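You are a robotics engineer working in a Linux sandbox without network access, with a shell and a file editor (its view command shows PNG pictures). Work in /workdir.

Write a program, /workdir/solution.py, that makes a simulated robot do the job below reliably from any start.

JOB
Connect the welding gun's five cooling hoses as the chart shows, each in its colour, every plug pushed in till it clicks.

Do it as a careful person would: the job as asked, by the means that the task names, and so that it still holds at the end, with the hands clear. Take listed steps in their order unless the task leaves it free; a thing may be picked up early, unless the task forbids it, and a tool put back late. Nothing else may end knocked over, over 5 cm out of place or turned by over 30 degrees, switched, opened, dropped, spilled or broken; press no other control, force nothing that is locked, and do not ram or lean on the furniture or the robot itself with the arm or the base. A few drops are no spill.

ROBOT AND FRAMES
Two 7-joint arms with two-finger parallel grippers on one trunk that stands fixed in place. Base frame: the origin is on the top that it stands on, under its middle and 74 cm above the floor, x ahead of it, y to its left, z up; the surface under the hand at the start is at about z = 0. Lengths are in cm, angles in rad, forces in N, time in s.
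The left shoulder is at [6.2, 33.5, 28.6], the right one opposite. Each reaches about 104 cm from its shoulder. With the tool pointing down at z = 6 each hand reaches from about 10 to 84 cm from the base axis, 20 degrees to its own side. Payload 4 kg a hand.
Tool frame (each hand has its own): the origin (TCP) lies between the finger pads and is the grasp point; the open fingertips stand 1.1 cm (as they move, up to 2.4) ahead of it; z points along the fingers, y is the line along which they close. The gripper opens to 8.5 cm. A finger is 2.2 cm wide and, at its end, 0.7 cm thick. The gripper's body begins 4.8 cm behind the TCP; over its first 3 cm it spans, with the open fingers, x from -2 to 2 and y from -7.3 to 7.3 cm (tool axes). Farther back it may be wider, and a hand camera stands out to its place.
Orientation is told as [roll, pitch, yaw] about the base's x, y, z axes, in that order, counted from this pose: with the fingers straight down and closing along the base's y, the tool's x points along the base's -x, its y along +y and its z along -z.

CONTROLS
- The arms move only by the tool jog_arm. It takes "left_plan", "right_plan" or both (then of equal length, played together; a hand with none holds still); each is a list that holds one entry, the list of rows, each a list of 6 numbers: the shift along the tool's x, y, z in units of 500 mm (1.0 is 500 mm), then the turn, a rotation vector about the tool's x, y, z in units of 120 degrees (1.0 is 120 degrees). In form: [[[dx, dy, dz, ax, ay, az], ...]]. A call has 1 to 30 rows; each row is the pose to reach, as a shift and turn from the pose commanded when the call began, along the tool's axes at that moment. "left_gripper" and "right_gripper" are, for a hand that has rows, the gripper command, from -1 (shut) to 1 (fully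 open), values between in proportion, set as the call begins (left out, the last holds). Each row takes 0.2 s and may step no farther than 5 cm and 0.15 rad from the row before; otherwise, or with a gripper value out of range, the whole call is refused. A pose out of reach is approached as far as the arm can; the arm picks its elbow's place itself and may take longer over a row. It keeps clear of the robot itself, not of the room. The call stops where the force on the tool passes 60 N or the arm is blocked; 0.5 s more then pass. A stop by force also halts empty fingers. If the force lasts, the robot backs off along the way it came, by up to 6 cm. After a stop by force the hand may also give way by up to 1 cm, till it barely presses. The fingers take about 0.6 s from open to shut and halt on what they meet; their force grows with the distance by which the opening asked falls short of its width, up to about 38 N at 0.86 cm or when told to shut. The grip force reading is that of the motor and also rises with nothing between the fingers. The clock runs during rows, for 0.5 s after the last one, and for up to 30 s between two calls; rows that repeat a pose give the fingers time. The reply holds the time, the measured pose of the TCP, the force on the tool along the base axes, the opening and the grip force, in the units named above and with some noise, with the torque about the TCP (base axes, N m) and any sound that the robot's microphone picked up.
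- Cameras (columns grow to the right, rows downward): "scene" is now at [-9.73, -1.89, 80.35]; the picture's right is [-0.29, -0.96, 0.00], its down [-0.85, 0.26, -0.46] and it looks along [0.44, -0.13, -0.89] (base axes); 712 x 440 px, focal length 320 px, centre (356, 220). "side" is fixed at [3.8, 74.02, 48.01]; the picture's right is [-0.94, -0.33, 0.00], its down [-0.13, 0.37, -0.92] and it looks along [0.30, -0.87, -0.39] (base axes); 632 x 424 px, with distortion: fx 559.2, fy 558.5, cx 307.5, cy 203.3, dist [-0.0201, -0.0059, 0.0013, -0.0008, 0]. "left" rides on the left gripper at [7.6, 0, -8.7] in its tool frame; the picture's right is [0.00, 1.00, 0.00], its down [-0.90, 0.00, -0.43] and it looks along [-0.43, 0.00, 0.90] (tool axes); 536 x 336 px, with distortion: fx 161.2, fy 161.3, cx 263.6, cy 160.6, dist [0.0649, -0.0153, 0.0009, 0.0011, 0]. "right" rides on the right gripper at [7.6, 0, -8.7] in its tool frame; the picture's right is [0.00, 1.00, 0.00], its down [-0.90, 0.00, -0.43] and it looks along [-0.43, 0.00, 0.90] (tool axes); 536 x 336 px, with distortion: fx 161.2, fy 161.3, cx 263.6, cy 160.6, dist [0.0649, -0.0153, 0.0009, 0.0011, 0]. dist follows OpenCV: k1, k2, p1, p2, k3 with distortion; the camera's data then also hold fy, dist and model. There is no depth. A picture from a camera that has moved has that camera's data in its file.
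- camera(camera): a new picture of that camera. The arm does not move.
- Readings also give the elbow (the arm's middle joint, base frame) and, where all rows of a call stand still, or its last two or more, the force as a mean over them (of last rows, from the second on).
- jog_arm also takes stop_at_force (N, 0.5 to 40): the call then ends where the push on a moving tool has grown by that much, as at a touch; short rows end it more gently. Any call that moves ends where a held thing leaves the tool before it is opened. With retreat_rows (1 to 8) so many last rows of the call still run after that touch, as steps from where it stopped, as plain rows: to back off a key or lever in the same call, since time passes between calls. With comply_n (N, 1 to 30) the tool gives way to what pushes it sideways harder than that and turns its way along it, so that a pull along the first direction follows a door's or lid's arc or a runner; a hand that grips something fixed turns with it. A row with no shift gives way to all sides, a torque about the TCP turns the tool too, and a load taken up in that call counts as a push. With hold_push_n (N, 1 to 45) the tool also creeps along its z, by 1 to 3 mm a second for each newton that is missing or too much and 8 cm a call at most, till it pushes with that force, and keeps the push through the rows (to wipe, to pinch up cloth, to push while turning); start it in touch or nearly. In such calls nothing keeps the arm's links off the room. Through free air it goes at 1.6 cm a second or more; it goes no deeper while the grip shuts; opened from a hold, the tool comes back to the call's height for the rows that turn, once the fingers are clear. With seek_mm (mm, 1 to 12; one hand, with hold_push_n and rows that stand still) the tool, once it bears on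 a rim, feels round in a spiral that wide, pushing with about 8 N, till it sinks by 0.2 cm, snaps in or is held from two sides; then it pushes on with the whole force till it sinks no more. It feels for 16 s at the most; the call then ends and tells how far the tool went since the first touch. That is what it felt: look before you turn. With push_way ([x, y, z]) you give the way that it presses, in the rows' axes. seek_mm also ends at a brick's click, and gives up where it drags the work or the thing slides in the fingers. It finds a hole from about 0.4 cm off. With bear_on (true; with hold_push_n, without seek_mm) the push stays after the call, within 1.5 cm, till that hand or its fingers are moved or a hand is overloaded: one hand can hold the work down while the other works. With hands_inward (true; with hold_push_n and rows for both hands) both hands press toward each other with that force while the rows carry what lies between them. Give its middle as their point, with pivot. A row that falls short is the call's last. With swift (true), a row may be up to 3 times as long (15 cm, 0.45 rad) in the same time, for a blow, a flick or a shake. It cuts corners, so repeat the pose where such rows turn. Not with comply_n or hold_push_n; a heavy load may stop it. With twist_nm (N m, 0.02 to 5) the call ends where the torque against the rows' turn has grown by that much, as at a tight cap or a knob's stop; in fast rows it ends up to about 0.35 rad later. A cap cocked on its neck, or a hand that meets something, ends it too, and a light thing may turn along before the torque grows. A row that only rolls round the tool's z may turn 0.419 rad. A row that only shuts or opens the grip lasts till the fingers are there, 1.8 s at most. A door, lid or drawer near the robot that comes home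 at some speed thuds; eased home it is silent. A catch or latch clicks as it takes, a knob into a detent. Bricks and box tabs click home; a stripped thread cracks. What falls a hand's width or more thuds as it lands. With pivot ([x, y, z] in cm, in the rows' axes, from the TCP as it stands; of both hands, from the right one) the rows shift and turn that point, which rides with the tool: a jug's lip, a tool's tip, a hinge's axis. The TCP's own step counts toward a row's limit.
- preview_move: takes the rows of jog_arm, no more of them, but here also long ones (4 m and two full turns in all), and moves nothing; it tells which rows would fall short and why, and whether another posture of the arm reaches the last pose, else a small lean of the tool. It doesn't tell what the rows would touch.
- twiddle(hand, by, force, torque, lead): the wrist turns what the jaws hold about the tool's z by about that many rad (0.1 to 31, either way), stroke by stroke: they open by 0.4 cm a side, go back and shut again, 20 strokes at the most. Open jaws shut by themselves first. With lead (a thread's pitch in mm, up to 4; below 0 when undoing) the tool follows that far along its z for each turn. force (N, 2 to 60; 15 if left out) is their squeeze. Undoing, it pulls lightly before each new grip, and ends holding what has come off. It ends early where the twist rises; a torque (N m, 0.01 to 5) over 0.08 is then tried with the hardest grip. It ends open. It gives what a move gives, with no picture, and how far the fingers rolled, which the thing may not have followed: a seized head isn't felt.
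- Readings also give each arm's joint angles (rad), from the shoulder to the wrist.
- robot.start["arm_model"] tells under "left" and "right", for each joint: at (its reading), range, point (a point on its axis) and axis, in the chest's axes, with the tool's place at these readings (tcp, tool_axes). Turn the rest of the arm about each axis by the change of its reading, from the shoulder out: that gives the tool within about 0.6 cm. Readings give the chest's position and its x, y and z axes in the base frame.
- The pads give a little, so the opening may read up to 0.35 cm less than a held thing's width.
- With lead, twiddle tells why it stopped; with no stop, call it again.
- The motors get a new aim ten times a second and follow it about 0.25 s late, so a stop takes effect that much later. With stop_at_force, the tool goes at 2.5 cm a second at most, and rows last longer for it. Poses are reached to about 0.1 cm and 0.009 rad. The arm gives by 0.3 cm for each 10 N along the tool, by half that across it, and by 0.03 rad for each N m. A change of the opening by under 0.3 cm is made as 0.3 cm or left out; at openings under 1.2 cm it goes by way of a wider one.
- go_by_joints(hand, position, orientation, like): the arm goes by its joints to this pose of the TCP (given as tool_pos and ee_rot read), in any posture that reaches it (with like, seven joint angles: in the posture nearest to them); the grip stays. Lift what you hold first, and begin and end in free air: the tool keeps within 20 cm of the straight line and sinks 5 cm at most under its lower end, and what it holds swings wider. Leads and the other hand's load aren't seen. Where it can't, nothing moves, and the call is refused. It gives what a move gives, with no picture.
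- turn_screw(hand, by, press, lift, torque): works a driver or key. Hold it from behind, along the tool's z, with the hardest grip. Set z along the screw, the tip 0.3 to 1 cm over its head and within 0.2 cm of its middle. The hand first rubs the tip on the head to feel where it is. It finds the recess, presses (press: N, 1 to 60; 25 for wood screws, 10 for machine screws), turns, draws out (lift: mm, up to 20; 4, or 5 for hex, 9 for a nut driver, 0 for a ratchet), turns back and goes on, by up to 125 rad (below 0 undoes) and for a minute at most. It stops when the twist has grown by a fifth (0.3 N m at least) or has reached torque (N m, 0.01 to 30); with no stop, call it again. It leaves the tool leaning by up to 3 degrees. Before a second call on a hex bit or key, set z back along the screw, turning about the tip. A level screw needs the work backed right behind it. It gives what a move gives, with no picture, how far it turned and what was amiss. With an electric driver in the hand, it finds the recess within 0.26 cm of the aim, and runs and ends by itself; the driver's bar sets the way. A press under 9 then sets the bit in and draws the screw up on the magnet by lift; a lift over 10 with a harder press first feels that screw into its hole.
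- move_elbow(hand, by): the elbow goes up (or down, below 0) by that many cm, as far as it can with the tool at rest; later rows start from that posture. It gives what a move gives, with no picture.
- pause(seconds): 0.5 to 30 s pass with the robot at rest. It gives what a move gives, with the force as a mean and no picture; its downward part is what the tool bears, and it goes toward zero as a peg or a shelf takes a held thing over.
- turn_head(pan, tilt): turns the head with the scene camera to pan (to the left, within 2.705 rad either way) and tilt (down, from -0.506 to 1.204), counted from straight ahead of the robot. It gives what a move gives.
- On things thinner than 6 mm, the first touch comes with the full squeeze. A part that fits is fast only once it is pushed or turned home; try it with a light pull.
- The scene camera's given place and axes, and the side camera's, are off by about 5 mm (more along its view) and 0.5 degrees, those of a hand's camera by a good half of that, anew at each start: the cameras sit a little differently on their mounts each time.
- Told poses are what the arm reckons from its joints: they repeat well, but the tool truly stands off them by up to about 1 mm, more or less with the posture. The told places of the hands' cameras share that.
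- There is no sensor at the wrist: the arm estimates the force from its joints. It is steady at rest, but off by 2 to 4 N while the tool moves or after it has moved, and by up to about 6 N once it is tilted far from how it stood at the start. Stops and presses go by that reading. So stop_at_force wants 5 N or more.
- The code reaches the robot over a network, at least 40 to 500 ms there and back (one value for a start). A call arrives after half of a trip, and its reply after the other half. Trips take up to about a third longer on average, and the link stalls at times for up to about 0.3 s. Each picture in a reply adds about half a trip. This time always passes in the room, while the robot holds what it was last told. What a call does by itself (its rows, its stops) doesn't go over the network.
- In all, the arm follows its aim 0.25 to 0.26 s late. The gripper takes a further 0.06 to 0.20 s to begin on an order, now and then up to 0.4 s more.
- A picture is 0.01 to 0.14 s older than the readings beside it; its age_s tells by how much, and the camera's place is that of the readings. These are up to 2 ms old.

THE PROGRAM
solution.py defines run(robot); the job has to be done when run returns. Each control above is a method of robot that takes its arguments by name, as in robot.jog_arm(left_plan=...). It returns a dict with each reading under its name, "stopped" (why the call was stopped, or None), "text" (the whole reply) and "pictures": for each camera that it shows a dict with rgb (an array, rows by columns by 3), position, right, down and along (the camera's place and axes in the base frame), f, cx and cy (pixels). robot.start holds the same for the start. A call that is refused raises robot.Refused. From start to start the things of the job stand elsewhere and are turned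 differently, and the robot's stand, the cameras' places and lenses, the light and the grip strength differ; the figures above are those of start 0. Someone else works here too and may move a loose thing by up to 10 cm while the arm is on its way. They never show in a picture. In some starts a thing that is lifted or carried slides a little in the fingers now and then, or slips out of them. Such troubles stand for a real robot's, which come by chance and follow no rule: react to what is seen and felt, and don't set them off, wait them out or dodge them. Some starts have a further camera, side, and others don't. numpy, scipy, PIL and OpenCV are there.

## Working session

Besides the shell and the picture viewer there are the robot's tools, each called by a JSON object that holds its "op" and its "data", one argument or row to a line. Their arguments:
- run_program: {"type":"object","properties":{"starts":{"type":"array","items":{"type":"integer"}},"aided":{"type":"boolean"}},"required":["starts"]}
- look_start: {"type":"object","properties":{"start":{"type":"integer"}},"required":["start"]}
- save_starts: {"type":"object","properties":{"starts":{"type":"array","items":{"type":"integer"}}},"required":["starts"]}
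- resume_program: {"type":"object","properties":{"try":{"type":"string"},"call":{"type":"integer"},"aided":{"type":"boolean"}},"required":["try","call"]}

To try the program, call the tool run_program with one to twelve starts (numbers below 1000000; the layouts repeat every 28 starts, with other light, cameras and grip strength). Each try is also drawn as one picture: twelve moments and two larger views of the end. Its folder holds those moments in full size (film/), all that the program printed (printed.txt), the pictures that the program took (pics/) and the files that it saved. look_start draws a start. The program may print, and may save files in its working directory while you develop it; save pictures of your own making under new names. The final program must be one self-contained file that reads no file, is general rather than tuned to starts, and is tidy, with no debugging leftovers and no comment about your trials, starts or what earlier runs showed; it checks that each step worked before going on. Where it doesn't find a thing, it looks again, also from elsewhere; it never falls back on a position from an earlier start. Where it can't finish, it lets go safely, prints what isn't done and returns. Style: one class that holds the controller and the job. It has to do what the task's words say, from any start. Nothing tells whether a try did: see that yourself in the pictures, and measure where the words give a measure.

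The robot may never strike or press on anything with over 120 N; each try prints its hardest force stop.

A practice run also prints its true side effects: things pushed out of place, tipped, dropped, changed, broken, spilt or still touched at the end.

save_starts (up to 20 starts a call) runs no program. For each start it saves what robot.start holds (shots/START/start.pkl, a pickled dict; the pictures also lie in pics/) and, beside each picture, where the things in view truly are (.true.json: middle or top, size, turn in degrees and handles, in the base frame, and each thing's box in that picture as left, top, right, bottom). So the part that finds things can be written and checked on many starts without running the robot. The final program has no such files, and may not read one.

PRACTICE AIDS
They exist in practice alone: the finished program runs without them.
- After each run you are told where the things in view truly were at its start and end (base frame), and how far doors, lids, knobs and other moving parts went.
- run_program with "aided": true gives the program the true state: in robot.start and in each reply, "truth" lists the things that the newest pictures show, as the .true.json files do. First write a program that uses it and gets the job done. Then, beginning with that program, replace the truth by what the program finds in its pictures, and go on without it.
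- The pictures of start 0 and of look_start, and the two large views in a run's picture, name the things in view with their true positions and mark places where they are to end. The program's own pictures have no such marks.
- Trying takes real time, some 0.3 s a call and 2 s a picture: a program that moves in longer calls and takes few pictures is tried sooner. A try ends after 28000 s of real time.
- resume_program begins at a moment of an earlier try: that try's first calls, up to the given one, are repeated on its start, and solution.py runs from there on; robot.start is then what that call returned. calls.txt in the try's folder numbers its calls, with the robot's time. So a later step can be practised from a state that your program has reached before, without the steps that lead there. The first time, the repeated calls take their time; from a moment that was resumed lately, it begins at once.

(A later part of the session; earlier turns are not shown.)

```bash
cd /workdir; cat src/30_gun.py; cat t_cal2.py; cat dev1.py
```

```text
    # --------------------------------------------------------------------- gun

    def from_gun(self, points, gun=None):
        """Points of the gun's frame in the base frame; gun is its x, y and yaw."""
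        x, y, yaw = np.moveaxis(self.gun if gun is None else gun, -1, 0)
        u, v, z = np.moveaxis(np.asarray(points, float), -1, 0)
        cos, sin = np.cos(yaw), np.sin(yaw)
        return np.stack(np.broadcast_arrays(x + cos * u - sin * v, y + sin * u + cos * v, z), -1)

    def to_gun(self, points):
        return (points - [*self.gun[:2], 0]) @ Rotation.from_rotvec([0, 0, self.gun[2]]).as_matrix()

    def at_port(self, name, short):
        """Where the middle of a plug is on the axis of a port, that much short of its seat."""
        return self.from_gun(np.stack(np.broadcast_arrays(-SLEEVE_HALF - short, *PORTS[name]), -1))

    def match_blocks(self, views, near, span):
        """The pose at which the gun's brass, green and copper blocks fit the pictures, and how well."""
        maps = []
        for view in views:
            ratios = cv2.GaussianBlur(self.chroma(view), (0, 0), 0.7)
            for low, high, colour in GUN_BLOCKS:
                like = self.likeness(ratios, colour, 0.6) * view.free
                edges = ((low[0] + 0.3, high[2]), (high[0] - 0.3, high[2]), (low[0], low[2] + 0.4))
                points = [(u, v, z) for v in np.linspace(low[1] + 0.3, high[1] - 0.3, 6) for u, z in edges]
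                maps.append((view, like, np.array(points)))
        best = np.array(near, float)
        for reach, step in ((span, (1.5, 1.5, 0.05)), ((2, 2, 0.06), (0.25, 0.25, 0.01))):
            steps = [np.arange(-a, a + b / 2, b) for a, b in zip(reach, step)]
            poses = best + np.stack(np.meshgrid(*steps), -1).reshape(-1, 1, 3)
            score = np.mean([self.sample(like, self.project(view, self.from_gun(points, poses))).mean(1)
                             for view, like, points in maps], axis=0)
            best = poses[score.argmax(), 0]
        return best, score.max()

    def find_gun(self):
        for head in (None, (-0.25, 0.95), (0.35, 0.95), (-0.8, 0.95)):
            if head:
                for hand in HANDS:
                    self.park(hand, 55)
                self.now = self.robot.turn_head(pan=head[0], tilt=head[1])
            gun, score = self.match_blocks([self.look("scene")], (50, 10, 0), (24, 42, 0.3))
            if score > 0.5:
                self.gun = gun
                return
        raise Trouble("the welding gun was not found")

    def find_labels(self, view, slack):
        """Pixels of the white port labels that lie within slack of where they are expected."""
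        cell = 0.07
        v, z = np.meshgrid(np.arange(8, -52, -cell), np.arange(18, -1, -cell))
        pixels = self.project(view, self.from_gun(np.stack([np.full_like(v, LABEL_FROM_PORT[0]), v, z], -1)))
        white = self.sample(np.ascontiguousarray(view.rgb[..., 2]), pixels)
        seen = cv2.erode(self.sample(view.free, pixels), np.ones((37, 41))) > 0.99
        across, up = np.abs(np.meshgrid(np.arange(-19, 20) * cell, np.arange(-17, 18) * cell))
        plate = cv2.GaussianBlur(np.float32((across < 1.04) & (up < 0.9)), (0, 0), 2)
        round_letter = np.float32((across > 0.58) | (up > 0.74))
        match = cv2.matchTemplate(white, plate, cv2.TM_CCOEFF_NORMED, mask=round_letter)
        match = np.pad(np.nan_to_num(match, nan=0, posinf=0, neginf=0), ((17, 17), (19, 19))) * seen
        cells = {name: np.int32([(18 - height - LABEL_FROM_PORT[2]) / cell, (8 - side) / cell])
                 for name, (side, height) in PORTS.items()}

        def window(image, middle, half):
            return image[middle[0] - half:middle[0] + half + 1, middle[1] - half:middle[1] + half + 1]

        half = int(slack / cell)
        loose = cv2.GaussianBlur(cv2.dilate(np.clip(match, 0, 1) ** 4, np.ones((7, 7))), (0, 0), 3)
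        total = sum(window(loose, middle, half) for middle in cells.values())
        shift = np.array(np.unravel_index(total.argmax(), total.shape)) - half
        found = {}
        for name, middle in cells.items():
            near = window(match, middle + shift, 8)
            peak = middle + shift - 8 + np.unravel_index(near.argmax(), near.shape)
            top = window(match, peak, 1)
            if top.min() > 0.7 and top[1, 1] == top.max():
                lines = (top[1], top[:, 1])
                fine = [(a - c) / (2 * (a - 2 * b + c) - 1e-9) for a, b, c in lines]
                found[name] = self.sample(pixels.astype(np.float32), peak[::-1] + np.array(fine))
        return found

    def fit_gun(self, views, guess):
        """Finds the gun's pose and how each camera sits on its hand, from the labels.  Tells whether they fit."""
        start, spread = np.r_[guess, np.zeros(12)], np.r_[5, 5, 0.2, np.tile([0.006] * 3 + [0.35] * 3, 2)]

        def errors(state):
            self.gun, self.mount = state[:3], dict(zip(HANDS, state[3:].reshape(2, 6)))
            pixels = []
            for view in views:
                self.place(view, self.mount[view.camera])
                pixels += [self.project(view, self.from_gun(np.add([0.0, *PORTS[name]], LABEL_FROM_PORT))) - pixel
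                           for name, pixel in view.labels.items()]
            return np.reshape(pixels, (-1, 2))

        def misfit(state):
            off = errors(state).ravel() / 0.3
            return np.r_[(state - start) / spread, off / (1 + off ** 2 / 4) ** 0.25]

        state = start
        for slack in (2.5, 1.2, 0.5):
            errors(state)
            for view in views:
                view.labels = self.find_labels(view, slack)
            state = least_squares(misfit, state).x
        close = np.linalg.norm(errors(state), axis=1) < 1.0
        cameras = np.array([view.camera for view in views for _ in view.labels])
        return (all(close[cameras == hand].sum() >= 11 for hand in HANDS) and close.mean() > 0.8
                and np.abs((state - start) / spread).max() < 5)

    def measure_gun(self):
        """Shows the labels to both hand cameras from several sides."""
        rough, views = self.gun, []
        for backs in ((16, 19), (13, 22)):
            for hand in HANDS:
                side, height, yaw, lean = np.transpose(OUTLOOKS[hand])
                for back in backs:
                    cameras = self.from_gun(np.column_stack([0 * side - min(back, rough[0] - 19), side, height]))
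                    turns = np.column_stack([rough[2] + yaw, lean, 0 * lean])
                    views += self.look_from(hand, self.looking_from(cameras, turns))
            nearer = self.match_blocks(views, rough, (4.5, 3, 0.05))[0]
            if any(self.fit_gun(views, guess) for guess in (nearer, nearer * [1, 1, 0], rough)):
                return
            self.gun = rough
        raise Trouble("the gun's ports could not be measured")

    def look_from(self, hand, stances):
        """Pictures by a hand's camera from these stances, taken in the order of the shortest way."""
        self.make_room(hand, stances)
        ways = [np.vstack([self.stance(hand), *order]) for order in itertools.permutations(stances)]
        way = min(ways, key=lambda way: np.abs(np.diff(way, axis=0) * [1, 1, 1, 30, 30, 30]).max(1).sum())
        views = []
        for stance in way[1:]:
            self.reach(hand, stance)
            views.append(self.look(hand))
        return views
from off import *
import glob,time
rng=np.random.default_rng(0)
for run in sys.argv[1:]:
    V=[]
    for f in sorted(glob.glob(f'runs/{run}/view*.pkl')):
        v=lv(f)
        if v.tag: after=v; break
        V.append(v)
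    J=job(); H=[v for v in V if v.camera!='scene'][:12]
    for v in H: prep(J,v); v.labels={}
    true=np.r_[np.round((after.gun[:2]-3.5)/5)*5+3.5,0]; out=[]
    for k in range(7):
        d=rng.uniform(-1,1,3)*[2.5,1.5,0.05]*(k>0); t0=time.time(); ok=J.fit_gun(H,true+d); e=J.gun-true
        if k==0:
            m0=np.r_[J.mount['left'],J.mount['right']]; print(run,len(H),[len(v.labels) for v in H],ok,e*[1,1,44],'%.1fs'%(time.time()-t0),end=' ')
        else: 
            dm=np.abs(np.r_[J.mount['left'],J.mount['right']]-m0)/np.tile([0.006]*3+[0.35]*3,2); out.append(('+' if ok else '-')+('' if dm.max()<0.4 else '%.1f%s'%(dm.max(),d)))
    print(*out,flush=True)

import pickle, time
np.set_printoptions(precision=2,suppress=True,linewidth=200)
def L(*a): print(*a,file=LOG)
def things(v): return (v.truth['things'] if isinstance(v.truth,dict) else v.truth) if getattr(v,'truth',None) else []
def true_plugs(views):
    H={}
    for v in views:
        for t in things(v): H[(t['name'],tuple(np.round(t['centre'],0)))]=t
    T=list(H.values()); plugs=[]
    for t in T:
        if 'hose plug' in t['name']:
            col=t['name'].split()[0]; c=np.array(t['centre'])
            if any(np.linalg.norm(p.centre-c)<0.5 for p in plugs): continue
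            ks=[(abs(np.linalg.norm(np.array(k)-c)-2.4),i,np.array(k)) for i,h in enumerate(T) if h['name']==col+' cooling hose' for k in h['corners']]
            if not ks: continue
            best=min(ks,key=lambda x:x[0]); a=c-best[2]; a/=np.linalg.norm(a)
            plugs.append(SimpleNamespace(colour=col,centre=c,at=c-0.4*a,axis=a,hose=best[1]))
    return plugs
class Dev(HoseJob):
    npic=0; nsurvey=0; tag=''
    def jog(self, h, rows, gap=None, **o):
        r=super().jog(h,rows,gap,**o)
        extra=[l[:160] for l in r['text'].split('\n') if not l.startswith(('left_','right_','chest','head','time_s','left joints','right joints'))]
        L(f"  {r['time_s']:.1f} {h[0]} n={len(rows)} st",np.round(self.stance(h),2).tolist(),'F',r[h+'_wrist_force'],'gap',r[h+'_finger_gap'],'q',np.round(r[h+'_joint angles'],1).tolist(),o or '',*extra)
        if np.linalg.norm(r[OTHER[h]+'_wrist_force'])>9 and not self.held: L('OTHER FORCE',r[OTHER[h]+'_wrist_force'])
        return r
    def glide(self,h,way,*a,**o):
        ok=super().glide(h,way,*a,**o)
        if not ok: L('GLIDE FAILED',h,np.round(way[-1],2).tolist(),self.now['stopped'])
        return ok
    def unwind(self,hand):
        L('UNWIND',hand); super().unwind(hand); L('  q',self.now[hand+'_joint angles'])
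    def look(self,camera):
        orig=self.robot.camera; box={}
        def cam(camera):
            box['r']=orig(camera=camera); return box['r']
        real=self.robot
        self.robot=SimpleNamespace(camera=cam)
        try: v=super().look(camera)
        finally: self.robot=real
        v.truth=box['r'].get('truth'); v.time=self.now['time_s']; v.n=self.npic; self.npic+=1
        d={k:x for k,x in vars(v).items() if k not in('rgb','free')}; d['gun']=self.gun; d['tag']=self.tag; d['clicked']=set(self.clicked)
        d['now']={k:x for k,x in self.now.items() if k.startswith(('left_','right_'))}; d['grey']=dict(self.grey)
        if camera in HANDS: d['gap']=self.gap(camera)
        d['rgb']=cv2.imencode('.png',v.rgb.astype(np.uint8))[1]
        pickle.dump(d,open(f'view{v.n:03d}.pkl','wb')); self.lastview=v
        return v
    def survey(self,again):
        self.tag=f'survey{self.nsurvey}'; self.nsurvey+=1
        super().survey(again); T=true_plugs(self.views); out=[]
        for p in self.plugs:
            p.true=min((t for t in T if t.colour==p.colour),key=lambda t:np.linalg.norm(t.at-p.at),default=None)
        for p in self.plugs:
            e=np.linalg.norm(p.true.at-p.at) if p.true else 0
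            flag=('!%.1f'%e if e>0.45 else '')+('' if p.mate else '!lone')+('!pair' if p.mate and p.true and p.true.hose!=p.mate.true.hose else '')
            out.append((p.port+('' if p.port in self.clicked else '(%.2f)'%p.short) if p.port else '%s%.2f%s'%(p.colour[0],p.score,self.to_gun(p.at).round(1).tolist()))+flag)
        out+=['!MISS %s%s'%(t.colour[0],self.to_gun(t.at).round(1).tolist()) for t in T if not any(p.true is t for p in self.plugs)]
        L(f"== {self.tag} t={self.now['time_s']:.0f} view{self.views[0].n}",*out); LOG.flush()
    def attempt(self,plan):
        self.tag=plan.kind+plan.port
        L('PLAN',self.tag,plan.hand,self.to_gun(plan.stance[:3]),plan.stance[3:],'cost %.1f'%plan.cost,plan.gap,plan.width,'' if plan.spot is None else ('spot',self.to_gun(plan.spot[:3]),plan.spot[3:]))
        super().attempt(plan)
    def let_go(self,hand):
        import sys; L('TROUBLE',sys.exc_info()[1]); self.look(hand); super().let_go(hand)
    def aim_again(self,plan):
        at=plan.plug.at; a=super().aim_again(plan); T=true_plugs([self.lastview])
        t=min(T,key=lambda t:np.linalg.norm(t.at-at),default=None)
        L('aim view',self.lastview.n,'moved',a.plug.at-at,'err',a.plug.at-t.at if t else '','cost %.1f'%a.cost); return a
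    def measure_grip(self,name,grip):
        hand=self.held.hand; v=self.look(hand); g=super().measure_grip(name,grip); T=true_plugs([v,self.lastview])
        t=min(T,key=lambda t:np.linalg.norm(t.at-v.tcp),default=None); tg=self.grip_of(self.stance(hand),t) if t else g
        L('grip view',v.n,'prior',grip.middle[::2],'%.3f'%grip.lean,'seen',g.middle[::2],'%.3f'%g.lean,'true',tg.middle[::2],'%.3f'%tg.lean,'tip y %.2f'%((t.at+3*t.axis-v.tcp)@v.tool[:,1] if t else 0),'SAME' if g is grip else ''); return g
    def regrip(self,plan):
        L('regrip from',plan.stance[2:],plan.gap,'spot',self.to_gun(plan.spot[:3]),plan.spot[3:]); super().regrip(plan); L('regripped',self.to_gun(self.held.stance[:3]),self.held.stance[3:])
    def push(self,name,grip):
        ok=super().push(name,grip); L('push',name,ok,name in self.clicked); return ok
ROUNDS=30
LOG=open('log.txt','w')
def run(robot):
    try: Dev(robot).run()
    finally: LOG.flush()
```

```bash
cd /workdir; cat src/40_hoses.py
```

```text
    # --------------------------------------------------------- hoses and plugs

    def support(self, views, points, unseen=0.0):
        """From 0 to 1 for each colour: how well the pictures agree on a hose at each point."""
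        total, seen = 0, 0
        for view in views:
            hues = self.hues_at(view, points)
            covered = np.minimum(hues[..., :3].sum(-1, keepdims=True), 1)
            total, seen = total + 0.45 * hues[..., :3] + 0.55 * covered, seen + hues[..., 3:]
        return (total + unseen * np.maximum(2 - seen, 0)) / np.maximum(seen, 2)

    def cloud(self, views, points, least):
        """Those of the points that lie in a hose, and its colour's number at each."""
        misses = np.zeros(len(points))
        for view in views:
            hues = self.hues_at(view, points)
            misses += np.maximum(hues[:, 3] - 2 * hues[:, :3].sum(1), 0)
            points, misses = points[misses < 2.3], misses[misses < 2.3]
        support = self.support(views, points)
        solid = (support.max(1) > least) & (self.gun_distance(points) > 0.7)
        return points[solid], support[solid].argmax(1)

    def bench_grid(self, step, heights):
        grid = np.stack(np.meshgrid(np.arange(-self.gun[0] - 4, 8, step), np.arange(-74, 17, step), heights), -1)
        return self.from_gun(grid.reshape(-1, 3)).astype(np.float32)

    def plug_misfit(self, view, colour, at, axis, along, across):
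        """How the picture differs from plugs at these poses, at spots along and across each one."""
        ray = at - view.origin
        distance = np.linalg.norm(ray, axis=-1, keepdims=True)
        cos = (ray * axis).sum(-1, keepdims=True) / distance
        sin = np.sqrt(np.maximum(1 - cos ** 2, 0.01))
        side = np.cross(ray, axis) / (distance * sin)
        blur = 0.5 * distance / view.focal[0]
        cover = {}
        for part, (low, high, radius) in PLUG_PARTS.items():
            bulge = np.sqrt(np.maximum(radius ** 2 - across ** 2, 0)) * np.abs(cos) / sin
            inside = np.minimum(along - low, high - along) + bulge
            cover[part] = expit((radius - np.abs(across)) / blur) * expit(inside * sin / blur)
        nipple, sleeve, ferrule, hose = cover.values()
        own = np.where(cos < 0, (sleeve + (1 - sleeve) * (1 - ferrule) * hose) * (1 - nipple),
                       hose + (1 - hose) * (1 - ferrule) * sleeve)
        brass = np.where(cos < 0, nipple, nipple * (1 - sleeve))
        spots = at[..., None, :] + along[:, None] * axis[..., None, :] + across[:, None] * side[..., None, :]
        hues = self.hues_at(view, spots)
        seen, mine, yellow = hues[..., 3], hues[..., COLOURS.index(colour)], hues[..., COLOURS.index("yellow")]
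        if colour == "yellow":
            shown, wanted = np.stack([mine, 0 * mine]), np.stack([np.minimum(own + 0.85 * brass, 1), 0 * mine])
        else:
            shown, wanted = np.stack([mine, yellow * (along > 1) * (np.abs(across) < 0.75)]), np.stack([own, 0.85 * brass])
        foreign = np.clip(hues[..., :3].sum(-1) - shown.sum(0), 0, 1)
        weight = seen * sin * (1 - 0.8 * foreign)
        return (shown - wanted * seen) * weight, wanted * weight

    def plug_score(self, views, colour, at, axis, step=0.3, front=3.9):
        """From 1 down: how well the pictures show plugs at these poses, as far forward as front."""
        along, across = np.meshgrid(np.arange(-3.5, front, 1.3 * step), np.arange(-1.2, 1.21, step))
        wrong, mass = 0, 0
        for view in views:
            misfit, wanted = self.plug_misfit(view, colour, at, axis, along.ravel(), across.ravel())
            wrong += (np.where(misfit > 0, 0.6, 1) * misfit ** 2).sum((0, -1))
            mass += (wanted ** 2).sum((0, -1))
        return 1 - wrong / (mass + 1e-6) - np.exp(-mass * step ** 2 / 0.4)

    @staticmethod
    def plug(colour, at, axis, score=0.0):
        return SimpleNamespace(colour=colour, at=at, axis=axis, score=score, port=None, mate=None)

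    def fit_plug(self, views, guess, step=0.3, firm=(0.3, 0.3, 0.3, 0.3, 10), frame=np.eye(3)):
        """The plug that fits best near a guess; firm holds its x, y, z, yaw and pitch in that frame."""
        along, across = np.meshgrid(np.arange(-2.9, 3.7, step), np.arange(-1.2, 1.21, step))
        pointing = guess.axis @ frame
        start = np.r_[guess.at @ frame, self.heading(pointing), np.arcsin(pointing[2])]

        def poses(states):
            return states[..., :3] @ frame.T, self.direction(states[..., 3], states[..., 4]) @ frame.T

        def misfit(states):
            at, axis = poses(states)
            parts = [self.plug_misfit(view, guess.colour, at, axis, along.ravel(), across.ravel())[0]
                     for view in views]
            aloft = at[:, 2:] - SLEEVE_RADIUS - 0.7 * np.abs(axis[:, 2:])
            resting = 5 * np.where(aloft < 0, aloft, np.tanh(aloft))
            return np.hstack([*np.concatenate(parts) * step / 0.3, (states - start) * firm, resting])

        state, nudges = start.copy(), np.diag([0.08, 0.08, 0.08, 0.04, 0.04])
        for _ in range(14):
            errors = misfit(state + np.vstack([np.zeros(5), nudges, -nudges]))
            slopes = (errors[1:6] - errors[6:]) / 2
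            change = np.linalg.solve(slopes @ slopes.T + 0.02 * np.eye(5), -slopes @ errors[0])
            state += np.clip(change, -4, 4) @ nudges
            if np.abs(change).max() < 0.05:
                break
        return self.plug(guess.colour, *poses(state), self.plug_score(views, guess.colour, *poses(state)))

    def plug_in_port(self, name):
        """The plug that the survey shows in a port, or None."""
        shorts = np.arange(-0.3, 1.7, 0.05)
        at, axis = np.broadcast_arrays(self.at_port(name, shorts), self.direction(self.gun[2], 0))
        scores = self.plug_score(self.views, PORT_COLOUR[name], at, axis, 0.2, front=0.2)
        best = scores.argmax()
        if scores[best] < 0.5:
            return None
        plug = self.plug(PORT_COLOUR[name], at[best], axis[best], 1.0)
        plug.port, plug.short = name, shorts[best]
        return plug

    def loose_plugs(self, points, colour, most):
        """The plugs that the survey shows among a colour's points: thick places at which their shape fits."""
        number = COLOURS.index(colour)
        ring = self.direction(np.arange(8) * np.pi / 4, 0)
        inner, outer = (self.support(self.views, points[:, None] + radius * ring)[..., number]
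                        for radius in (0.55, 1.5))
        thick = inner.mean(1) + np.minimum(inner, np.roll(inner, 4, 1)).min(1) - np.median(outer, 1)
        thick += self.support(self.views, points)[:, number] - 0.03 * points[:, 2]
        seeds = np.zeros((0, 3))
        for point in points[np.argsort(-thick)[:1500]]:
            if len(seeds) < 20 * (most + 1) and (np.abs(seeds - point).max(1) > 0.7).all():
                seeds = np.vstack([seeds, point])
        axes = self.direction(np.arange(20) * np.pi / 10, 0)
        scores = self.plug_score(self.views, colour, *np.broadcast_arrays(seeds[:, None], axes), 0.6)
        guesses = [self.plug(colour, seed, axes[row.argmax()], row.max()) for seed, row in zip(seeds, scores)]
        fits = [self.fit_plug(self.views, guess) for guess in self.distinct(guesses, 1.0)[:3 * most + 3]]
        fits = [plug for plug in fits if plug.score > 0.6 and self.gun_distance(plug.at) > 0.6]
        return self.distinct(fits, 1.3, list(self.seated.values()))[:most + 2]

    @staticmethod
    def distinct(plugs, apart, known=()):
        """The best of each group of plugs that stand for the same one; low ones are likelier."""
        kept = list(known)
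        for plug in sorted(plugs, key=lambda plug: 0.02 * plug.at[2] - plug.score):
            if all(np.linalg.norm((plug.at - other.at) * [1, 1, 0.5]) > apart for other in kept):
                kept.append(plug)
        return kept[len(known):]

    @staticmethod
    def overlap(points, route):
        """For each point, the cost of lying where another hose runs."""
        dense = np.vstack([route, (route[1:] + route[:-1]) / 2])
        return 3 * np.maximum(1 - cdist(points, dense).min(1, initial=np.inf) / 0.8, 0)

    def courses(self, plug, whole=False, taken=np.zeros((0, 3))):
        """The likeliest courses of the hose from a plug, to just short of its middle or whole, and their costs."""
        number = COLOURS.index(plug.colour)
        count = int(HOSE_LENGTH[plug.colour] / 3)
        step = HOSE_LENGTH[plug.colour] / (2 * count + 1)
        turns = np.array(list(itertools.product((0, -0.14, 0.14, -0.3, 0.3, -0.55, 0.55),
                                                (0, -0.2, 0.2, -0.45, 0.45))))
        paths = (plug.at + FERRULE_END * plug.axis)[None, None]
        heading = np.array([[self.heading(-plug.axis), -np.arcsin(plug.axis[2])]])
        cost = np.zeros(1)
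        for _ in range(2 * count + 1 if whole else count):
            heading = (heading[:, None] + turns).reshape(-1, 2)
            parent = np.repeat(np.arange(len(paths)), len(turns))
            stride = step * self.direction(*heading.T)
            ends = paths[parent, -1] + stride
            shown = self.support(self.views, np.stack([ends, ends - stride / 2]), unseen=0.5)[..., number]
            shown = np.maximum(shown, 0.55 * (self.box_distance(ends, *STAND) < 1))
            cost = (cost[:, None] + BEND_COST * (turns ** 2).sum(1)).ravel() + 2 * ((1 - shown) ** 2).sum(0)
            cost += 8 * np.maximum(HOSE_RADIUS - ends[:, 2], 0) ** 2 + 0.01 * ends[:, 2] + self.overlap(ends, taken)
            best = self.varied(cost, ends, heading[:, 0])
            paths, heading, cost = np.hstack([paths[parent[best]], ends[best, None]]), heading[best], cost[best]
        return SimpleNamespace(paths=paths, cost=cost, step=step)

    @staticmethod
    def varied(cost, ends, yaw):
        """The cheap courses to go on with, without too many that end at the same place."""
        order = np.argsort(cost)
        fine = np.floor(np.column_stack([ends / 0.45, yaw / 0.35])) @ [1e9, 1e6, 1e3, 1]
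        order = order[np.sort(np.unique(fine[order], return_index=True)[1])]
        coarse = np.floor(ends[order, :2] / 2.0) @ [1e3, 1]
        grouped = np.argsort(coarse, kind="stable")
        rank = np.arange(len(order)) - np.searchsorted(coarse[grouped], coarse[grouped])
        return order[grouped][np.argsort(cost[order[grouped]] + 1.2 * rank)[:300]]

    def far_end(self, plug, taken):
        """The plug at which a hose ends if it is followed all the way; its score is zero if it does not show."""
        whole = self.courses(plug, True, taken)
        cost = whole.cost + whole.paths[:, -1, 2]
        likely = np.repeat(np.argsort(cost)[:60], 3)
        ends = whole.paths[likely, -1]
        axis = self.unit((ends - whole.paths[likely, -2]) * [1, 1, 0])
        at = ends + (np.tile([-1, 0, 1], 60)[:, None] - FERRULE_END) * axis
        at[:, 2] = np.maximum(at[:, 2], SLEEVE_RADIUS)
        best = (self.plug_score(self.views, plug.colour, at, axis, 0.4) - 0.03 * cost[likely]).argmax()
        guess = self.plug(plug.colour, at[best], axis[best])
        fit = self.fit_plug(self.views, guess)
        return fit if fit.score > 0.5 and np.linalg.norm(fit.at - guess.at) < 1.5 else guess

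    def join(self, ends):
        """The best hose made of the half courses from two plugs."""
        one, other = (plug.halves for plug in ends)
        gap = other.paths[None, :, -1] - one.paths[:, None, -1]
        span = np.linalg.norm(gap, axis=-1) + 1e-6
        out, back = (self.unit(half.paths[:, -1] - half.paths[:, -2]) for half in (one, other))
        bends = 2 * (2 - (gap * (out[:, None] - back)).sum(-1) / span)
        cost = one.cost[:, None] + other.cost + BEND_COST * bends + ((span - one.step) / 0.5) ** 2
        first, second = np.unravel_index(cost.argmin(), cost.shape)
        middle = (one.paths[first, -1] + other.paths[second, -1]) / 2
        return SimpleNamespace(ends=ends, cost=cost.min(), route=np.vstack([one.paths[first], middle, other.paths[second, ::-1]]))

    def match(self, ends, count):
        """The likeliest hoses between these plugs, one or up to two; plugs that were a pair before tend to stay so."""
        for plug in ends:
            if not hasattr(plug, "halves"):
                plug.halves = self.courses(plug)
        hoses = [self.join(pair) for pair in itertools.combinations(ends, 2)]
        trust = 40 if sum(bool(plug.port) for plug in ends) > 2 else 8
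        for hose in hoses:
            worth = np.interp([plug.score for plug in hose.ends], (0.45, CREDIBLE, 0.88), (18, 27, 57)).sum()
            charted = any({plug.port for plug in hose.ends} == set(names) for _, *names in CHART)
            moved = np.linalg.norm(self.pairs - [plug.at for plug in hose.ends], axis=2).sum(1).min(initial=np.inf)
            hose.gain = worth + trust * charted + 18 * np.exp(-moved / 4) - hose.cost
        choices = [(0, [])] + [(hose.gain, [hose]) for hose in hoses]
        for one, other in itertools.combinations(hoses, 2):
            if count > 1 and len(set(map(id, one.ends + other.ends))) == 4:
                choices.append((one.gain + other.gain - self.overlap(one.route, other.route).sum(), [one, other]))
        return max(choices, key=lambda choice: choice[0])[1]

    def pair_up(self, ends, count):
        """Makes that many hoses of one colour's plugs and gives back the plugs that are real."""
        hoses = self.match(ends, count)
        credible = [plug for plug in ends if plug.score > CREDIBLE]
        clear = [hose for hose in hoses if hose.cost < 22 and min(plug.score for plug in hose.ends) > CREDIBLE]
        if len(clear) < count:
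            taken, settled = (clear[0].route, clear[0].ends) if clear else (np.zeros((0, 3)), ())
            far = [self.far_end(plug, taken) for plug in credible if all(plug is not end for end in settled)]
            ends = ends + self.distinct(far, 2.0, credible)
            hoses = self.match(ends, count)
        for plug in ends:
            plug.course = plug.halves.paths[plug.halves.cost.argmin()]
        for hose in hoses:
            (one, other), half = hose.ends, len(hose.route) // 2 + 1
            one.mate, one.course, other.mate, other.course = other, hose.route[:half], one, hose.route[::-1][:half]
        kept = [plug for plug in ends if plug.mate or plug.port]
        return kept + [plug for plug in credible if not (plug.mate or plug.port)][:max(2 * count - len(kept), 0)]

    def outline(self, plug):
        """A plug and its half of the hose as balls: x, y, z, radius."""
        along = np.array([2.6, 1.9, 1.0, 0.5, 0.0, -0.5, -1.0, -1.8])
        radii = np.where(np.abs(along) < SLEEVE_HALF, SLEEVE_RADIUS, HOSE_RADIUS)
        marks = np.arange(len(plug.course))
        hose = [np.interp(np.arange(0, marks[-1], 0.34), marks, values) for values in plug.course.T]
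        return np.vstack([np.column_stack([plug.at + along[:, None] * plug.axis, radii]),
                          np.column_stack([*hose, np.full_like(hose[0], HOSE_RADIUS)])])

    def read_survey(self):
        """Finds the plugs, the hoses and all that is in the fingers' way in the survey's pictures."""
        self.seated = {name: plug for name in PORTS if (plug := self.plug_in_port(name))}
        self.clicked &= {name for name, plug in self.seated.items() if plug.short < 0.35}
        points, colours = self.cloud(self.views, self.bench_grid(0.4, np.arange(0.8, 11.5, 0.4)), 0.6)
        self.plugs = []
        for number, colour in enumerate(COLOURS):
            count = list(PORT_COLOUR.values()).count(colour)
            ends = [plug for plug in self.seated.values() if plug.colour == colour]
            if len(ends) < count and (colours == number).any():
                ends += self.loose_plugs(points[colours == number], colour, count - len(ends))
            self.plugs += self.pair_up(ends, count // 2)
        pairs = [(plug.at, plug.mate.at) for plug in self.plugs if plug.mate and min(plug.score, plug.mate.score) > CREDIBLE]
        self.pairs = np.vstack([self.pairs, np.reshape(pairs, (-1, 2, 3))])
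        lying = self.cloud(self.views, self.bench_grid(0.25, HOSE_RADIUS), 0.8)[0]
        for balls in map(self.outline, self.plugs):
            lying = lying[(cdist(lying[:, :2], balls[:, :2]) - balls[:, 3]).min(1) > 0.35]
        self.untraced = np.column_stack([lying, np.full(len(lying), 0.2)])

    def choose_outlooks(self):
        """For each hand, stances whose pictures together fix a hose well, wherever and however it lies."""
        points = np.vstack([self.bench_grid(6.0, (1.0, 6.0)), *[self.at_port(name, np.arange(2)) for name in PORTS]])
        points = points[self.room_distance(points) > 0]
        options = {}
        for hand in HANDS:
            x, y, z, yaw, lean, roll = self.chance.uniform((18, -8, 28, -0.3, -0.2, -0.2),
                                                           (self.gun[0] - 2, 40, 35, 1.7, 0.35, 0.2), (900, 6)).T
            cameras = np.column_stack([x, self.gun[1] - 24 + SIDE[hand] * y, z])
            stances = self.looking_from(cameras, np.column_stack([SIDE[hand] * yaw, lean, roll]))
            wrists = self.arm_to(hand, stances) + self.shoulder[hand]
            usable = (self.reach_margin(hand, stances) > 3) & (self.clearance(stances) > 3)
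            stances = stances[usable & (wrists[:, 0] > WRIST_LINE) & (stances[:, 2] > TRAVEL_HEIGHT)]
            rays, seen = self.sight(stances, points)
            across = self.unit(np.cross(rays[:, :, None], np.eye(3)[:2]))
            across *= (seen / np.linalg.norm(rays, axis=-1))[..., None, None]
            options[hand] = stances, across[..., None] * across[..., None, :]
        known, outlooks = np.eye(3) / 4000, {hand: [] for hand in HANDS}
        for hand in HANDS * SURVEY_PICTURES:
            stances, gains = options[hand]
            best = (np.linalg.det(known + gains) ** -0.5 @ [1, 2]).sum(1).argmin()
            known = known + gains[best]
            outlooks[hand].append(stances[best])
        return outlooks

    def survey(self, again):
        """Looks the bench over; again adds pictures from other places to those of the last survey."""
        if again or not self.outlooks:
            self.outlooks = self.choose_outlooks()
        self.views = self.views[-2 * SURVEY_PICTURES:] if again else []
        for hand in sorted(HANDS, key=lambda hand: SIDE[hand] * (self.stance(hand)[1] - self.gun[1] + 22)):
            self.views += self.look_from(hand, self.outlooks[hand])
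        self.read_survey()
```

```bash
cd /workdir; cat src/50_plan.py
```

```text
    # ---------------------------------------------------------------- planning

    def hand_balls(self, stances):
        """The hand at these stances as balls: their centres and their radii."""
        half = READY_GAP / 2
        side = [(x, half + 0.45, z, 0.45) for x in (-0.7, 0.7) for z in (2.0, 1.2, 0.2, -0.9)]
        side += [(0, half + 1.5, -2.6, 1.5), (0, 1.5, -6.5, 2.0), (6.0, 3.5, -16.0, 2.0)]
        side += [(x, y, z, 1.1) for x in (-0.8, 0.8) for y, z in ((half / 2 + 4.0, -4.6), (half / 4 + 5.5, -7.0))]
        middle = [(0, 0, -12.5, 4.1), (0, 0, -18, 4.7), (0, 0, -25, 4.7), (0, 0, -WRIST, 5.0),
                  (8, 0, -10, 2.3), (-4.7, 0, -10.2, 2.0)]
        balls = np.array(side + [(x, -y, z, r) for x, y, z, r in side] + middle)
        tcp, axes = self.pose_of(np.atleast_2d(stances))
        return tcp[:, None] + np.einsum("sij,bj->sbi", axes, balls[:, :3]), balls[:, 3]

    @staticmethod
    def box_distance(points, *boxes):
        """The distance of points from the nearest of some boxes, below zero inside."""
        distance = np.inf
        for low, high, *_ in boxes:
            outside = np.maximum(np.subtract(low, points), points - high)
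            inside = np.minimum(outside.max(-1), 0)
            distance = np.minimum(distance, np.linalg.norm(np.maximum(outside, 0), axis=-1) + inside)
        return distance

    def gun_distance(self, points):
        return self.box_distance(self.to_gun(points), *GUN_BLOCKS, *GUN_FITTINGS)

    def room_distance(self, points):
        bench = self.box_distance(self.to_gun(points), *GUN_BLOCKS, *GUN_FITTINGS, *BENCH)
        return np.minimum(bench, self.box_distance(points, *STAND))

    def clearance(self, stances, balls=np.zeros((0, 4))):
        """How far the hand at each stance stays from the room and from some balls."""
        centres, radii = self.hand_balls(stances)
        apart = cdist(centres.reshape(-1, 3), balls[:, :3]) - balls[:, 3]
        apart = apart.min(1, initial=np.inf).reshape(centres.shape[:2])
        return (np.minimum(self.room_distance(centres), apart) - radii).min(1)

    def pinches(self, hand, at, axis, lean, roll, deepest=0.6, floor=0.1, gap=READY_GAP):
        """The stances that pinch round things at these places, as deep as the floor lets them."""
        pitch, facing = np.arcsin(axis[..., 2]), self.heading(at - self.shoulder[hand])
        yaw = self.heading(axis) + np.arcsin(np.clip(np.tan(pitch) * np.tan(roll), -1, 1))
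        turns = np.broadcast_arrays(facing + self.wrap(yaw - facing), lean + pitch, roll)
        stances = np.stack([*np.broadcast_arrays(*np.moveaxis(at, -1, 0), turns[0])[:3], *turns], -1).reshape(-1, 6)
        lean, roll = stances[:, 4], stances[:, 5]
        corner = 1.1 * np.abs(np.sin(lean)) + (gap / 2 + 0.4) * np.abs(np.sin(roll))
        depth = (np.maximum(stances[:, 2], HOSE_RADIUS) - floor - corner) / (np.cos(lean) * np.cos(roll))
        return self.backed(stances, -np.minimum(depth, deepest))

    def stance_cost(self, hand, stances):
        """How awkward it is to come down to each stance; infinite without the reach or the room for it."""
        raised = self.backed(stances, HOVER)
        reach = np.minimum(self.reach_margin(hand, stances), self.reach_margin(hand, raised))
        room = np.minimum(self.clearance(stances), self.clearance(raised))
        cost = 0.4 * np.maximum(5 - reach, 0) + 2 * np.maximum(1.2 - room, 0) + 8 * np.abs(stances[:, 5])
        cost += 0.06 * np.maximum(-SIDE[hand] * stances[:, 1], 0)
        cost += 5 * np.maximum(0.35 - self.wrist_bend(hand, stances), 0)
        cost += 12 * (cdist(stances[:, :2], self.bad_spots) < 1.3).sum(1)
        return np.where((reach > 0.5) & (room > 0.3), cost, np.inf)

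    def foreign(self, *plugs):
        """All hoses and plugs as balls, except for these plugs and their halves of a hose."""
        return np.vstack([self.untraced] + [self.outline(other) for other in self.plugs
                                            if all(other is not plug for plug in plugs)])

    def clutter_cost(self, stances, balls, gap=READY_GAP):
        """How badly the open fingers would meet these balls on their way down to each stance."""
        tcp, axes = self.pose_of(stances)
        balls = balls[cdist(balls[:, :3], stances[:, :3]).min(1) < 13]
        local = (balls[:, :3] - tcp[:, None]) @ axes
        tips, knuckles = ((self.box_distance(local, ((-x, -y, -30), (x, y, z))) - balls[:, 3]).min(1, initial=np.inf)
                          for x, y, z in ((1.1, gap / 2 + 0.72, FINGERTIP), (1.9, gap / 2 + 3.8, -2)))
        return 4 * np.maximum(0.4 - tips, 0) + 40 * np.clip(-0.05 - tips, 0, 0.6) + np.clip(0.5 - knuckles, 0, 2)

    def grip_of(self, stance, plug):
        """How a plug sits in a hand at this stance: its middle in the tool frame and the hand's lean on it."""
        tcp, axes = self.pose_of(stance)
        middle, axis = (plug.at - tcp) @ axes, plug.axis @ axes
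        return SimpleNamespace(middle=middle * [1, 0, 1], lean=np.arctan2(axis[2], axis[0]))

    def port_stance(self, name, grip, roll, short):
        """The stance that holds a plug on the axis of a port, that much short of its seat."""
        stance = np.array([0, 0, 0, self.gun[2], grip.lean, roll])
        tcp, axes = self.pose_of(stance)
        stance[:3] = self.at_port(name, short) - tcp - axes @ grip.middle
        return stance

    def port_roll(self, hand, name, grip):
        """The best roll of the hand at a port and its cost, which is infinite if none will do."""
        rolls = np.linspace(-0.5, 0.5, 11)
        stances = np.array([self.port_stance(name, grip, roll, short) for short in (0, 4) for roll in rolls])
        stubs = [(*self.at_port(other, short), SLEEVE_RADIUS)
                 for other in self.seated if other != name for short in range(-1, 4)]
        room = self.clearance(stances, np.reshape(stubs, (-1, 4))).reshape(2, -1).min(0)
        reach = self.reach_margin(hand, stances).reshape(2, -1).min(0)
        cost = 4 * np.abs(rolls) + 0.4 * np.maximum(5 - reach, 0) + 3 * np.maximum(0.7 - room, 0)
        cost += 0.06 * max(-SIDE[hand] * stances[0, 1], 0) + 3 * self.bad_ports.count((hand, name))
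        cost[(room < 0.1) | (reach < 0.5)] = np.inf
        return rolls[cost.argmin()], cost.min()

    @staticmethod
    def cheapest(kind, hand, stances, costs, plug, name, gap=READY_GAP, width=2 * SLEEVE_RADIUS):
        """A plan for the cheapest of some stances."""
        best = costs.argmin()
        return SimpleNamespace(kind=kind, hand=hand, stance=stances[best], cost=costs[best], plug=plug, port=name,
                               gap=gap, width=np.broadcast_to(width, costs.shape)[best], spot=None)

    def plan_connection(self, hand, plug, name):
        """The cheapest way for a hand to take a plug by its sleeve and bring it to a port."""
        plans, balls = [], self.foreign(plug)
        rolls = np.linspace(-0.24, 0.24, 7) if plug.at[2] < 2 else np.linspace(-0.5, 0.5, 11)
        for lean, behind in itertools.product(LEANS, (0.3, 0.05, 0.7)):
            stances = self.pinches(hand, plug.at - behind * plug.axis, plug.axis, lean, rolls)
            cost = self.stance_cost(hand, stances) + self.clutter_cost(stances, balls)
            cost += 4 * abs(lean - 0.25) + 4 * abs(behind - 0.3) + 40 * (plug.at[2] < 2) * rolls ** 2
            cost += 15 * np.maximum(stances[:, 2] - plug.at[2] + 0.1, 0)
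            plan = self.cheapest("connect", hand, stances, cost, plug, name)
            if plan.cost < np.inf:
                plan.cost += self.port_roll(hand, name, self.grip_of(plan.stance, plug))[1]
            plans.append(plan)
        return min(plans, key=lambda plan: plan.cost)

    @staticmethod
    def free_end(plug):
        """Points of a hose that may be laid elsewhere, from nipple and sleeve back to its middle or its port."""
        held = plug.mate.course[-2::-1] if plug.mate and plug.mate.port else np.zeros((0, 3))
        return np.vstack([plug.at + (NIPPLE_TIP - 0.3) * plug.axis, plug.at, plug.course, held])

    def layings(self, plug):
        """Shapes into which the free end of a hose can be bent: its points and the turn at each."""
        points = self.free_end(plug)[::-1]
        steps = np.diff(points, axis=0)
        lengths = np.linalg.norm(steps[:, :2], axis=1)
        share = np.minimum(np.cumsum(lengths) / (lengths.sum() - 5), 1)
        bend, wave = np.reshape(np.meshgrid(np.linspace(-2.4, 2.4, 33), np.linspace(-1, 1, 9)), (2, -1, 1))
        turns = bend * share * (2 - share) + wave * np.sin(np.pi * share)
        laid = points[0] + np.cumsum(lengths[:, None] * self.direction(self.heading(steps) + turns, 0), axis=1)
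        laid[..., 2] = SLEEVE_RADIUS
        return laid[:, ::-1], turns[:, ::-1]

    def plan_spot(self, hand, stance, plug, name, takers=HANDS):
        """Where a hand that took an end of a hose at this stance should lay it down for these hands, and the cost."""
        points = self.free_end(plug)[:-1]
        held = cdist(points, [stance[:3]]).argmin()
        laid, turns = self.layings(plug)
        at, axis = laid[:, 1], self.direction(self.heading(plug.axis) + turns[:, 0], 0)
        lean = stance[4] - (held < 3) * np.arcsin(plug.axis[2]) * np.cos(stance[3] - self.heading(plug.axis))
        spots = np.zeros((len(at), 6)) + [0, 0, 0, stance[3], lean, 0]
        offset = Rotation.from_rotvec(np.outer(turns[:, held], [0, 0, 1])).apply(stance[:3] - points[held])
        spots[:, :3], spots[:, 3] = laid[:, held] + offset, stance[3] + turns[:, held]
        spots[:, 2] = max(stance[2] - plug.at[2] + SLEEVE_RADIUS + 0.1, 0.3 + 1.1 * abs(np.sin(lean)))
        takes = []
        for taker, slant in itertools.product(takers, LEANS):
            grip = SimpleNamespace(middle=np.array([0.3, 0, 2.0]), lean=slant)
            takes.append(self.stance_cost(taker, self.pinches(taker, at, axis, slant, 0))
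                         + self.port_roll(taker, name, grip)[1] + 4 * abs(slant - 0.25))
        cost = self.stance_cost(hand, spots) + np.minimum(np.min(takes, axis=0), 20)
        cost += 10 * np.maximum(0.5 - self.clearance((stance + spots) / 2 + [0, 0, 3, 0, 0, 0]), 0)
        balls = self.foreign(plug)
        for places, room, weight in ((at, 4.5, 1), (at, 2.8, 4), (laid[:, 0], 1.5, 2), (spots, 2.0, 1)):
            apart = (cdist(places[:, :2], balls[:, :2]) - balls[:, 3]).min(1, initial=np.inf)
            cost += weight * np.maximum(room - apart, 0)
        moved = np.linalg.norm(at - plug.at, axis=1)
        bent = (self.wrap(np.diff(self.heading(laid[:, :-2] - laid[:, 2:]), axis=1)) ** 2).sum(1)
        cost += 0.12 * moved + 3 * np.maximum(4 - moved, 0) + 6 * len(takers) * (bent - bent.min())
        cost += 0.05 * np.linalg.norm(at - self.at_port(name, 17), axis=1)
        cost += 3 * np.maximum(1.5 - self.room_distance(laid), 0).max(1)
        cost += np.maximum(7 - at[:, 0], 0) + np.maximum(-laid[..., 0].min(1), 0)
        cost += 4 * (cdist(spots[:, :2], self.used_spots) < 3).sum(1)
        return spots[cost.argmin()], cost.min()

    def strain(self, plug, at, axis):
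        """By how much a plug at such a pose would be too far from the port that holds its other end."""
        span = at + (FERRULE_END - 3) * axis - self.at_port(plug.mate.port, 3 - FERRULE_END)
        return np.linalg.norm(span, axis=-1) - (HOSE_LENGTH[plug.colour] - 9)

    def plan_regrip(self, hand, plug, name):
        """The cheapest way for a hand to take a sleeve however it can be had, and lay it down for a better grip."""
        lean, roll, behind = np.reshape(np.meshgrid(
            (-0.3, 0, 0.3, 0.6), (0, -0.2, 0.2, -0.35, 0.35, -0.5, 0.5), (-0.5, 0.2, 0.9)), (3, -1))
        at = plug.at + np.outer(0.8 * lean - behind, plug.axis)
        plans, balls = [], self.foreign(plug)
        for gap, floor, extra in SLEEVE_PINCHES:
            stances = self.pinches(hand, at, plug.axis, lean, roll, 0.6, floor, gap)
            bite = max(plug.at[2], SLEEVE_RADIUS) - floor - (gap / 2 + 0.4) * np.abs(np.sin(roll))
            cost = self.stance_cost(hand, stances) + self.clutter_cost(stances, balls, gap) + extra
            cost += 10 * np.maximum(0.35 - bite, 0) + 2 * np.abs(behind - 0.2) + 2 * np.abs(lean - 0.15)
            plans.append(self.cheapest("regrip", hand, stances, np.where(bite > 0, cost, np.inf), plug, name, gap))
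        return self.with_spot(min(plans, key=lambda plan: plan.cost), [hand])

    def plan_shift(self, hand, plug, name):
        """The cheapest way for a hand to pinch an awkward plug, or the hose behind it, and lay it in a better place."""
        points = self.free_end(plug)
        hose = points[3:3 if plug.port else -3]
        body = plug.at + np.outer([NIPPLE_TIP - 0.3, 0, -SLEEVE_HALF], plug.axis)
        at = np.vstack([np.maximum(body, [-np.inf, -np.inf, SLEEVE_RADIUS]), hose])
        axis = np.vstack([[plug.axis] * 3, (points[2:-2] - points[4:])[:len(hose)]])
        leans, facing = np.linspace(-0.6, 0.6, 7)[:, None, None], np.array([1, -1])[:, None, None]
        number = np.arange(2 * len(leans) * len(at)) % len(at)
        nipple, sleeve = number == 0, (number == 1) | (number == 2)
        shown = self.support(self.views, at)[:, COLOURS.index(plug.colour)]
        doubt = np.r_[[0 if plug.score else np.inf] * 3, 30 * np.maximum(0.65 - shown[3:], 0)]
        plans, balls = [], self.foreign(plug, plug.mate)
        for gap, floor, extra in HOSE_PINCHES:
            stances = self.pinches(hand, at, facing * self.unit(axis * [1, 1, 0]), leans, 0, 1.2, floor)
            cost = self.stance_cost(hand, stances) + self.clutter_cost(stances, balls, gap) + extra + doubt[number]
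            cost += 0.45 * number + 1.5 * ~sleeve + np.where(nipple, 10, 3) * np.abs(stances[:, 4])
            cost[nipple & (np.abs(stances[:, 4]) > 0.45)] = np.inf
            cost[np.where(sleeve, gap < READY_GAP, at[number, 2] < floor + 0.2)] = np.inf
            width = 2 * np.where(sleeve, SLEEVE_RADIUS, HOSE_RADIUS)
            plans.append(self.cheapest("shift", hand, stances, cost, plug, name, gap, width))
        return self.with_spot(min(plans, key=lambda plan: plan.cost), HANDS)

    def with_spot(self, plan, takers):
        if plan.cost < np.inf:
            plan.spot, cost = self.plan_spot(plan.hand, plan.stance, plan.plug, plan.port, takers)
            plan.cost += 0.4 * cost
        return plan

    def wishes(self):
        """For one unfinished hose after another: its ends with the ports that they belong in."""
        for colour, *names in sorted(CHART, key=lambda row: not self.seated.keys() & row[1:]):
            there = [self.seated[name] for name in names if name in self.seated]
            twin = [row[2] for row in CHART if row[0] == colour and not self.seated.keys() & row[1:]]
            loose = [plug for plug in self.plugs if plug.colour == colour and not plug.port]
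            for plug in there:
                if plug.port not in self.clicked:
                    yield [(plug, plug.port)]
            if len(there) == 2 and twin and all(plug.mate and not plug.mate.port for plug in there):
                if len(self.views) > 2 * SURVEY_PICTURES:
                    yield [(there[1], twin[0])]
            elif len(there) == 1 and there[0].mate:
                yield [(there[0].mate, names[there[0].port == names[0]])]
            elif not there:
                hoses = [(plug, plug.mate) for plug in loose
                         if plug.mate and not plug.mate.port and plug.at[1] > plug.mate.at[1]]
                for hose in sorted(hoses, key=lambda hose: -hose[0].course[:, 0].mean() - hose[1].course[:, 0].mean()):
                    yield list(zip(hose, names))
                for plug in loose:
                    if not plug.mate:
                        yield [(plug, names[int(plug.axis[1] < 0)])]

    def shove_cost(self, plug, name):
        """How much worse it is to plug this end in first: it shoves the other end over the bench."""
        if not plug.mate or plug.mate.port:
            return 0
        slack = HOSE_LENGTH[plug.colour] - np.linalg.norm(plug.mate.at - self.at_port(name, 0))
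        return 0.25 * max(slack, 0) - 2 * (name in INNER_PORTS)

    def best_plan(self, wishes):
        """The best thing to do about some plugs: the simplest that will do, by chance after much trouble."""
        best, least = None, np.inf
        whim = 2.0 * max(sum(self.tries.count(name) for _, name in wishes) - 2, 0)
        for planner, extra, enough in ((self.plan_connection, 0, 5), (self.plan_regrip, 2, 10), (self.plan_shift, 5, 0)):
            for hand, (plug, name) in itertools.product(HANDS, wishes):
                if plug.score or planner == self.plan_shift:
                    plan = planner(hand, plug, name)
                    cost = plan.cost + extra + self.shove_cost(plug, name) + self.chance.uniform(0, whim)
                    if cost < least:
                        best, least = plan, cost
            if best and best.cost + whim < enough:
                break
        return best

    def next_plan(self):
        """What to do for the first hose that needs it; a hose that has given much trouble waits."""
        for wishes in sorted(self.wishes(), key=lambda wishes: sum(self.tries.count(name) for _, name in wishes) // 5):
            if plan := self.best_plan(wishes):
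                return plan
        return None

    def watching(self, hand, at, slope, busy):
        """The best stance for the other hand to look down at a held plug from the side, or None."""
        other = OTHER[hand]
        side = SIDE[other]
        ahead, away, rise, yaw, lean, roll = np.reshape(np.meshgrid(
            (-5, 0, 5), (14, 17, 20, 24), (9, 12, 15, 18), (0, 0.7), (-0.3, 0, 0.3, 0.6), (0.1, 0.35, 0.6)), (6, -1))
        offset = np.column_stack([ahead, side * away, rise])
        stances = self.looking_from(at + offset, np.column_stack([self.gun[2] - side * yaw, lean, -side * roll]))
        centres, radii = self.hand_balls(busy)
        room = self.clearance(stances, np.column_stack([np.vstack(centres), np.tile(radii, len(busy))]))
        reach = self.reach_margin(other, stances)
        cost = 0.25 * np.linalg.norm(offset, axis=1) + 0.15 * np.abs(ahead) + 2 * np.abs(lean - 0.2) + 2 * yaw
        cost += 8 * np.abs(np.arctan2(rise, away) - side * self.stance(hand)[5] - slope)
        cost += 0.4 * np.maximum(4 - reach, 0) + np.maximum(4 - room, 0) + np.maximum(11.5 - stances[:, 2], 0)
        seen = self.sight(stances, at + np.array([[-3, 0, 0], [3, 0, 0]]))[1].all(1)
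        cost[~seen | (room < 2) | (reach < 0.5)] = np.inf
        return stances[cost.argmin()] if cost.min() < np.inf else None
```

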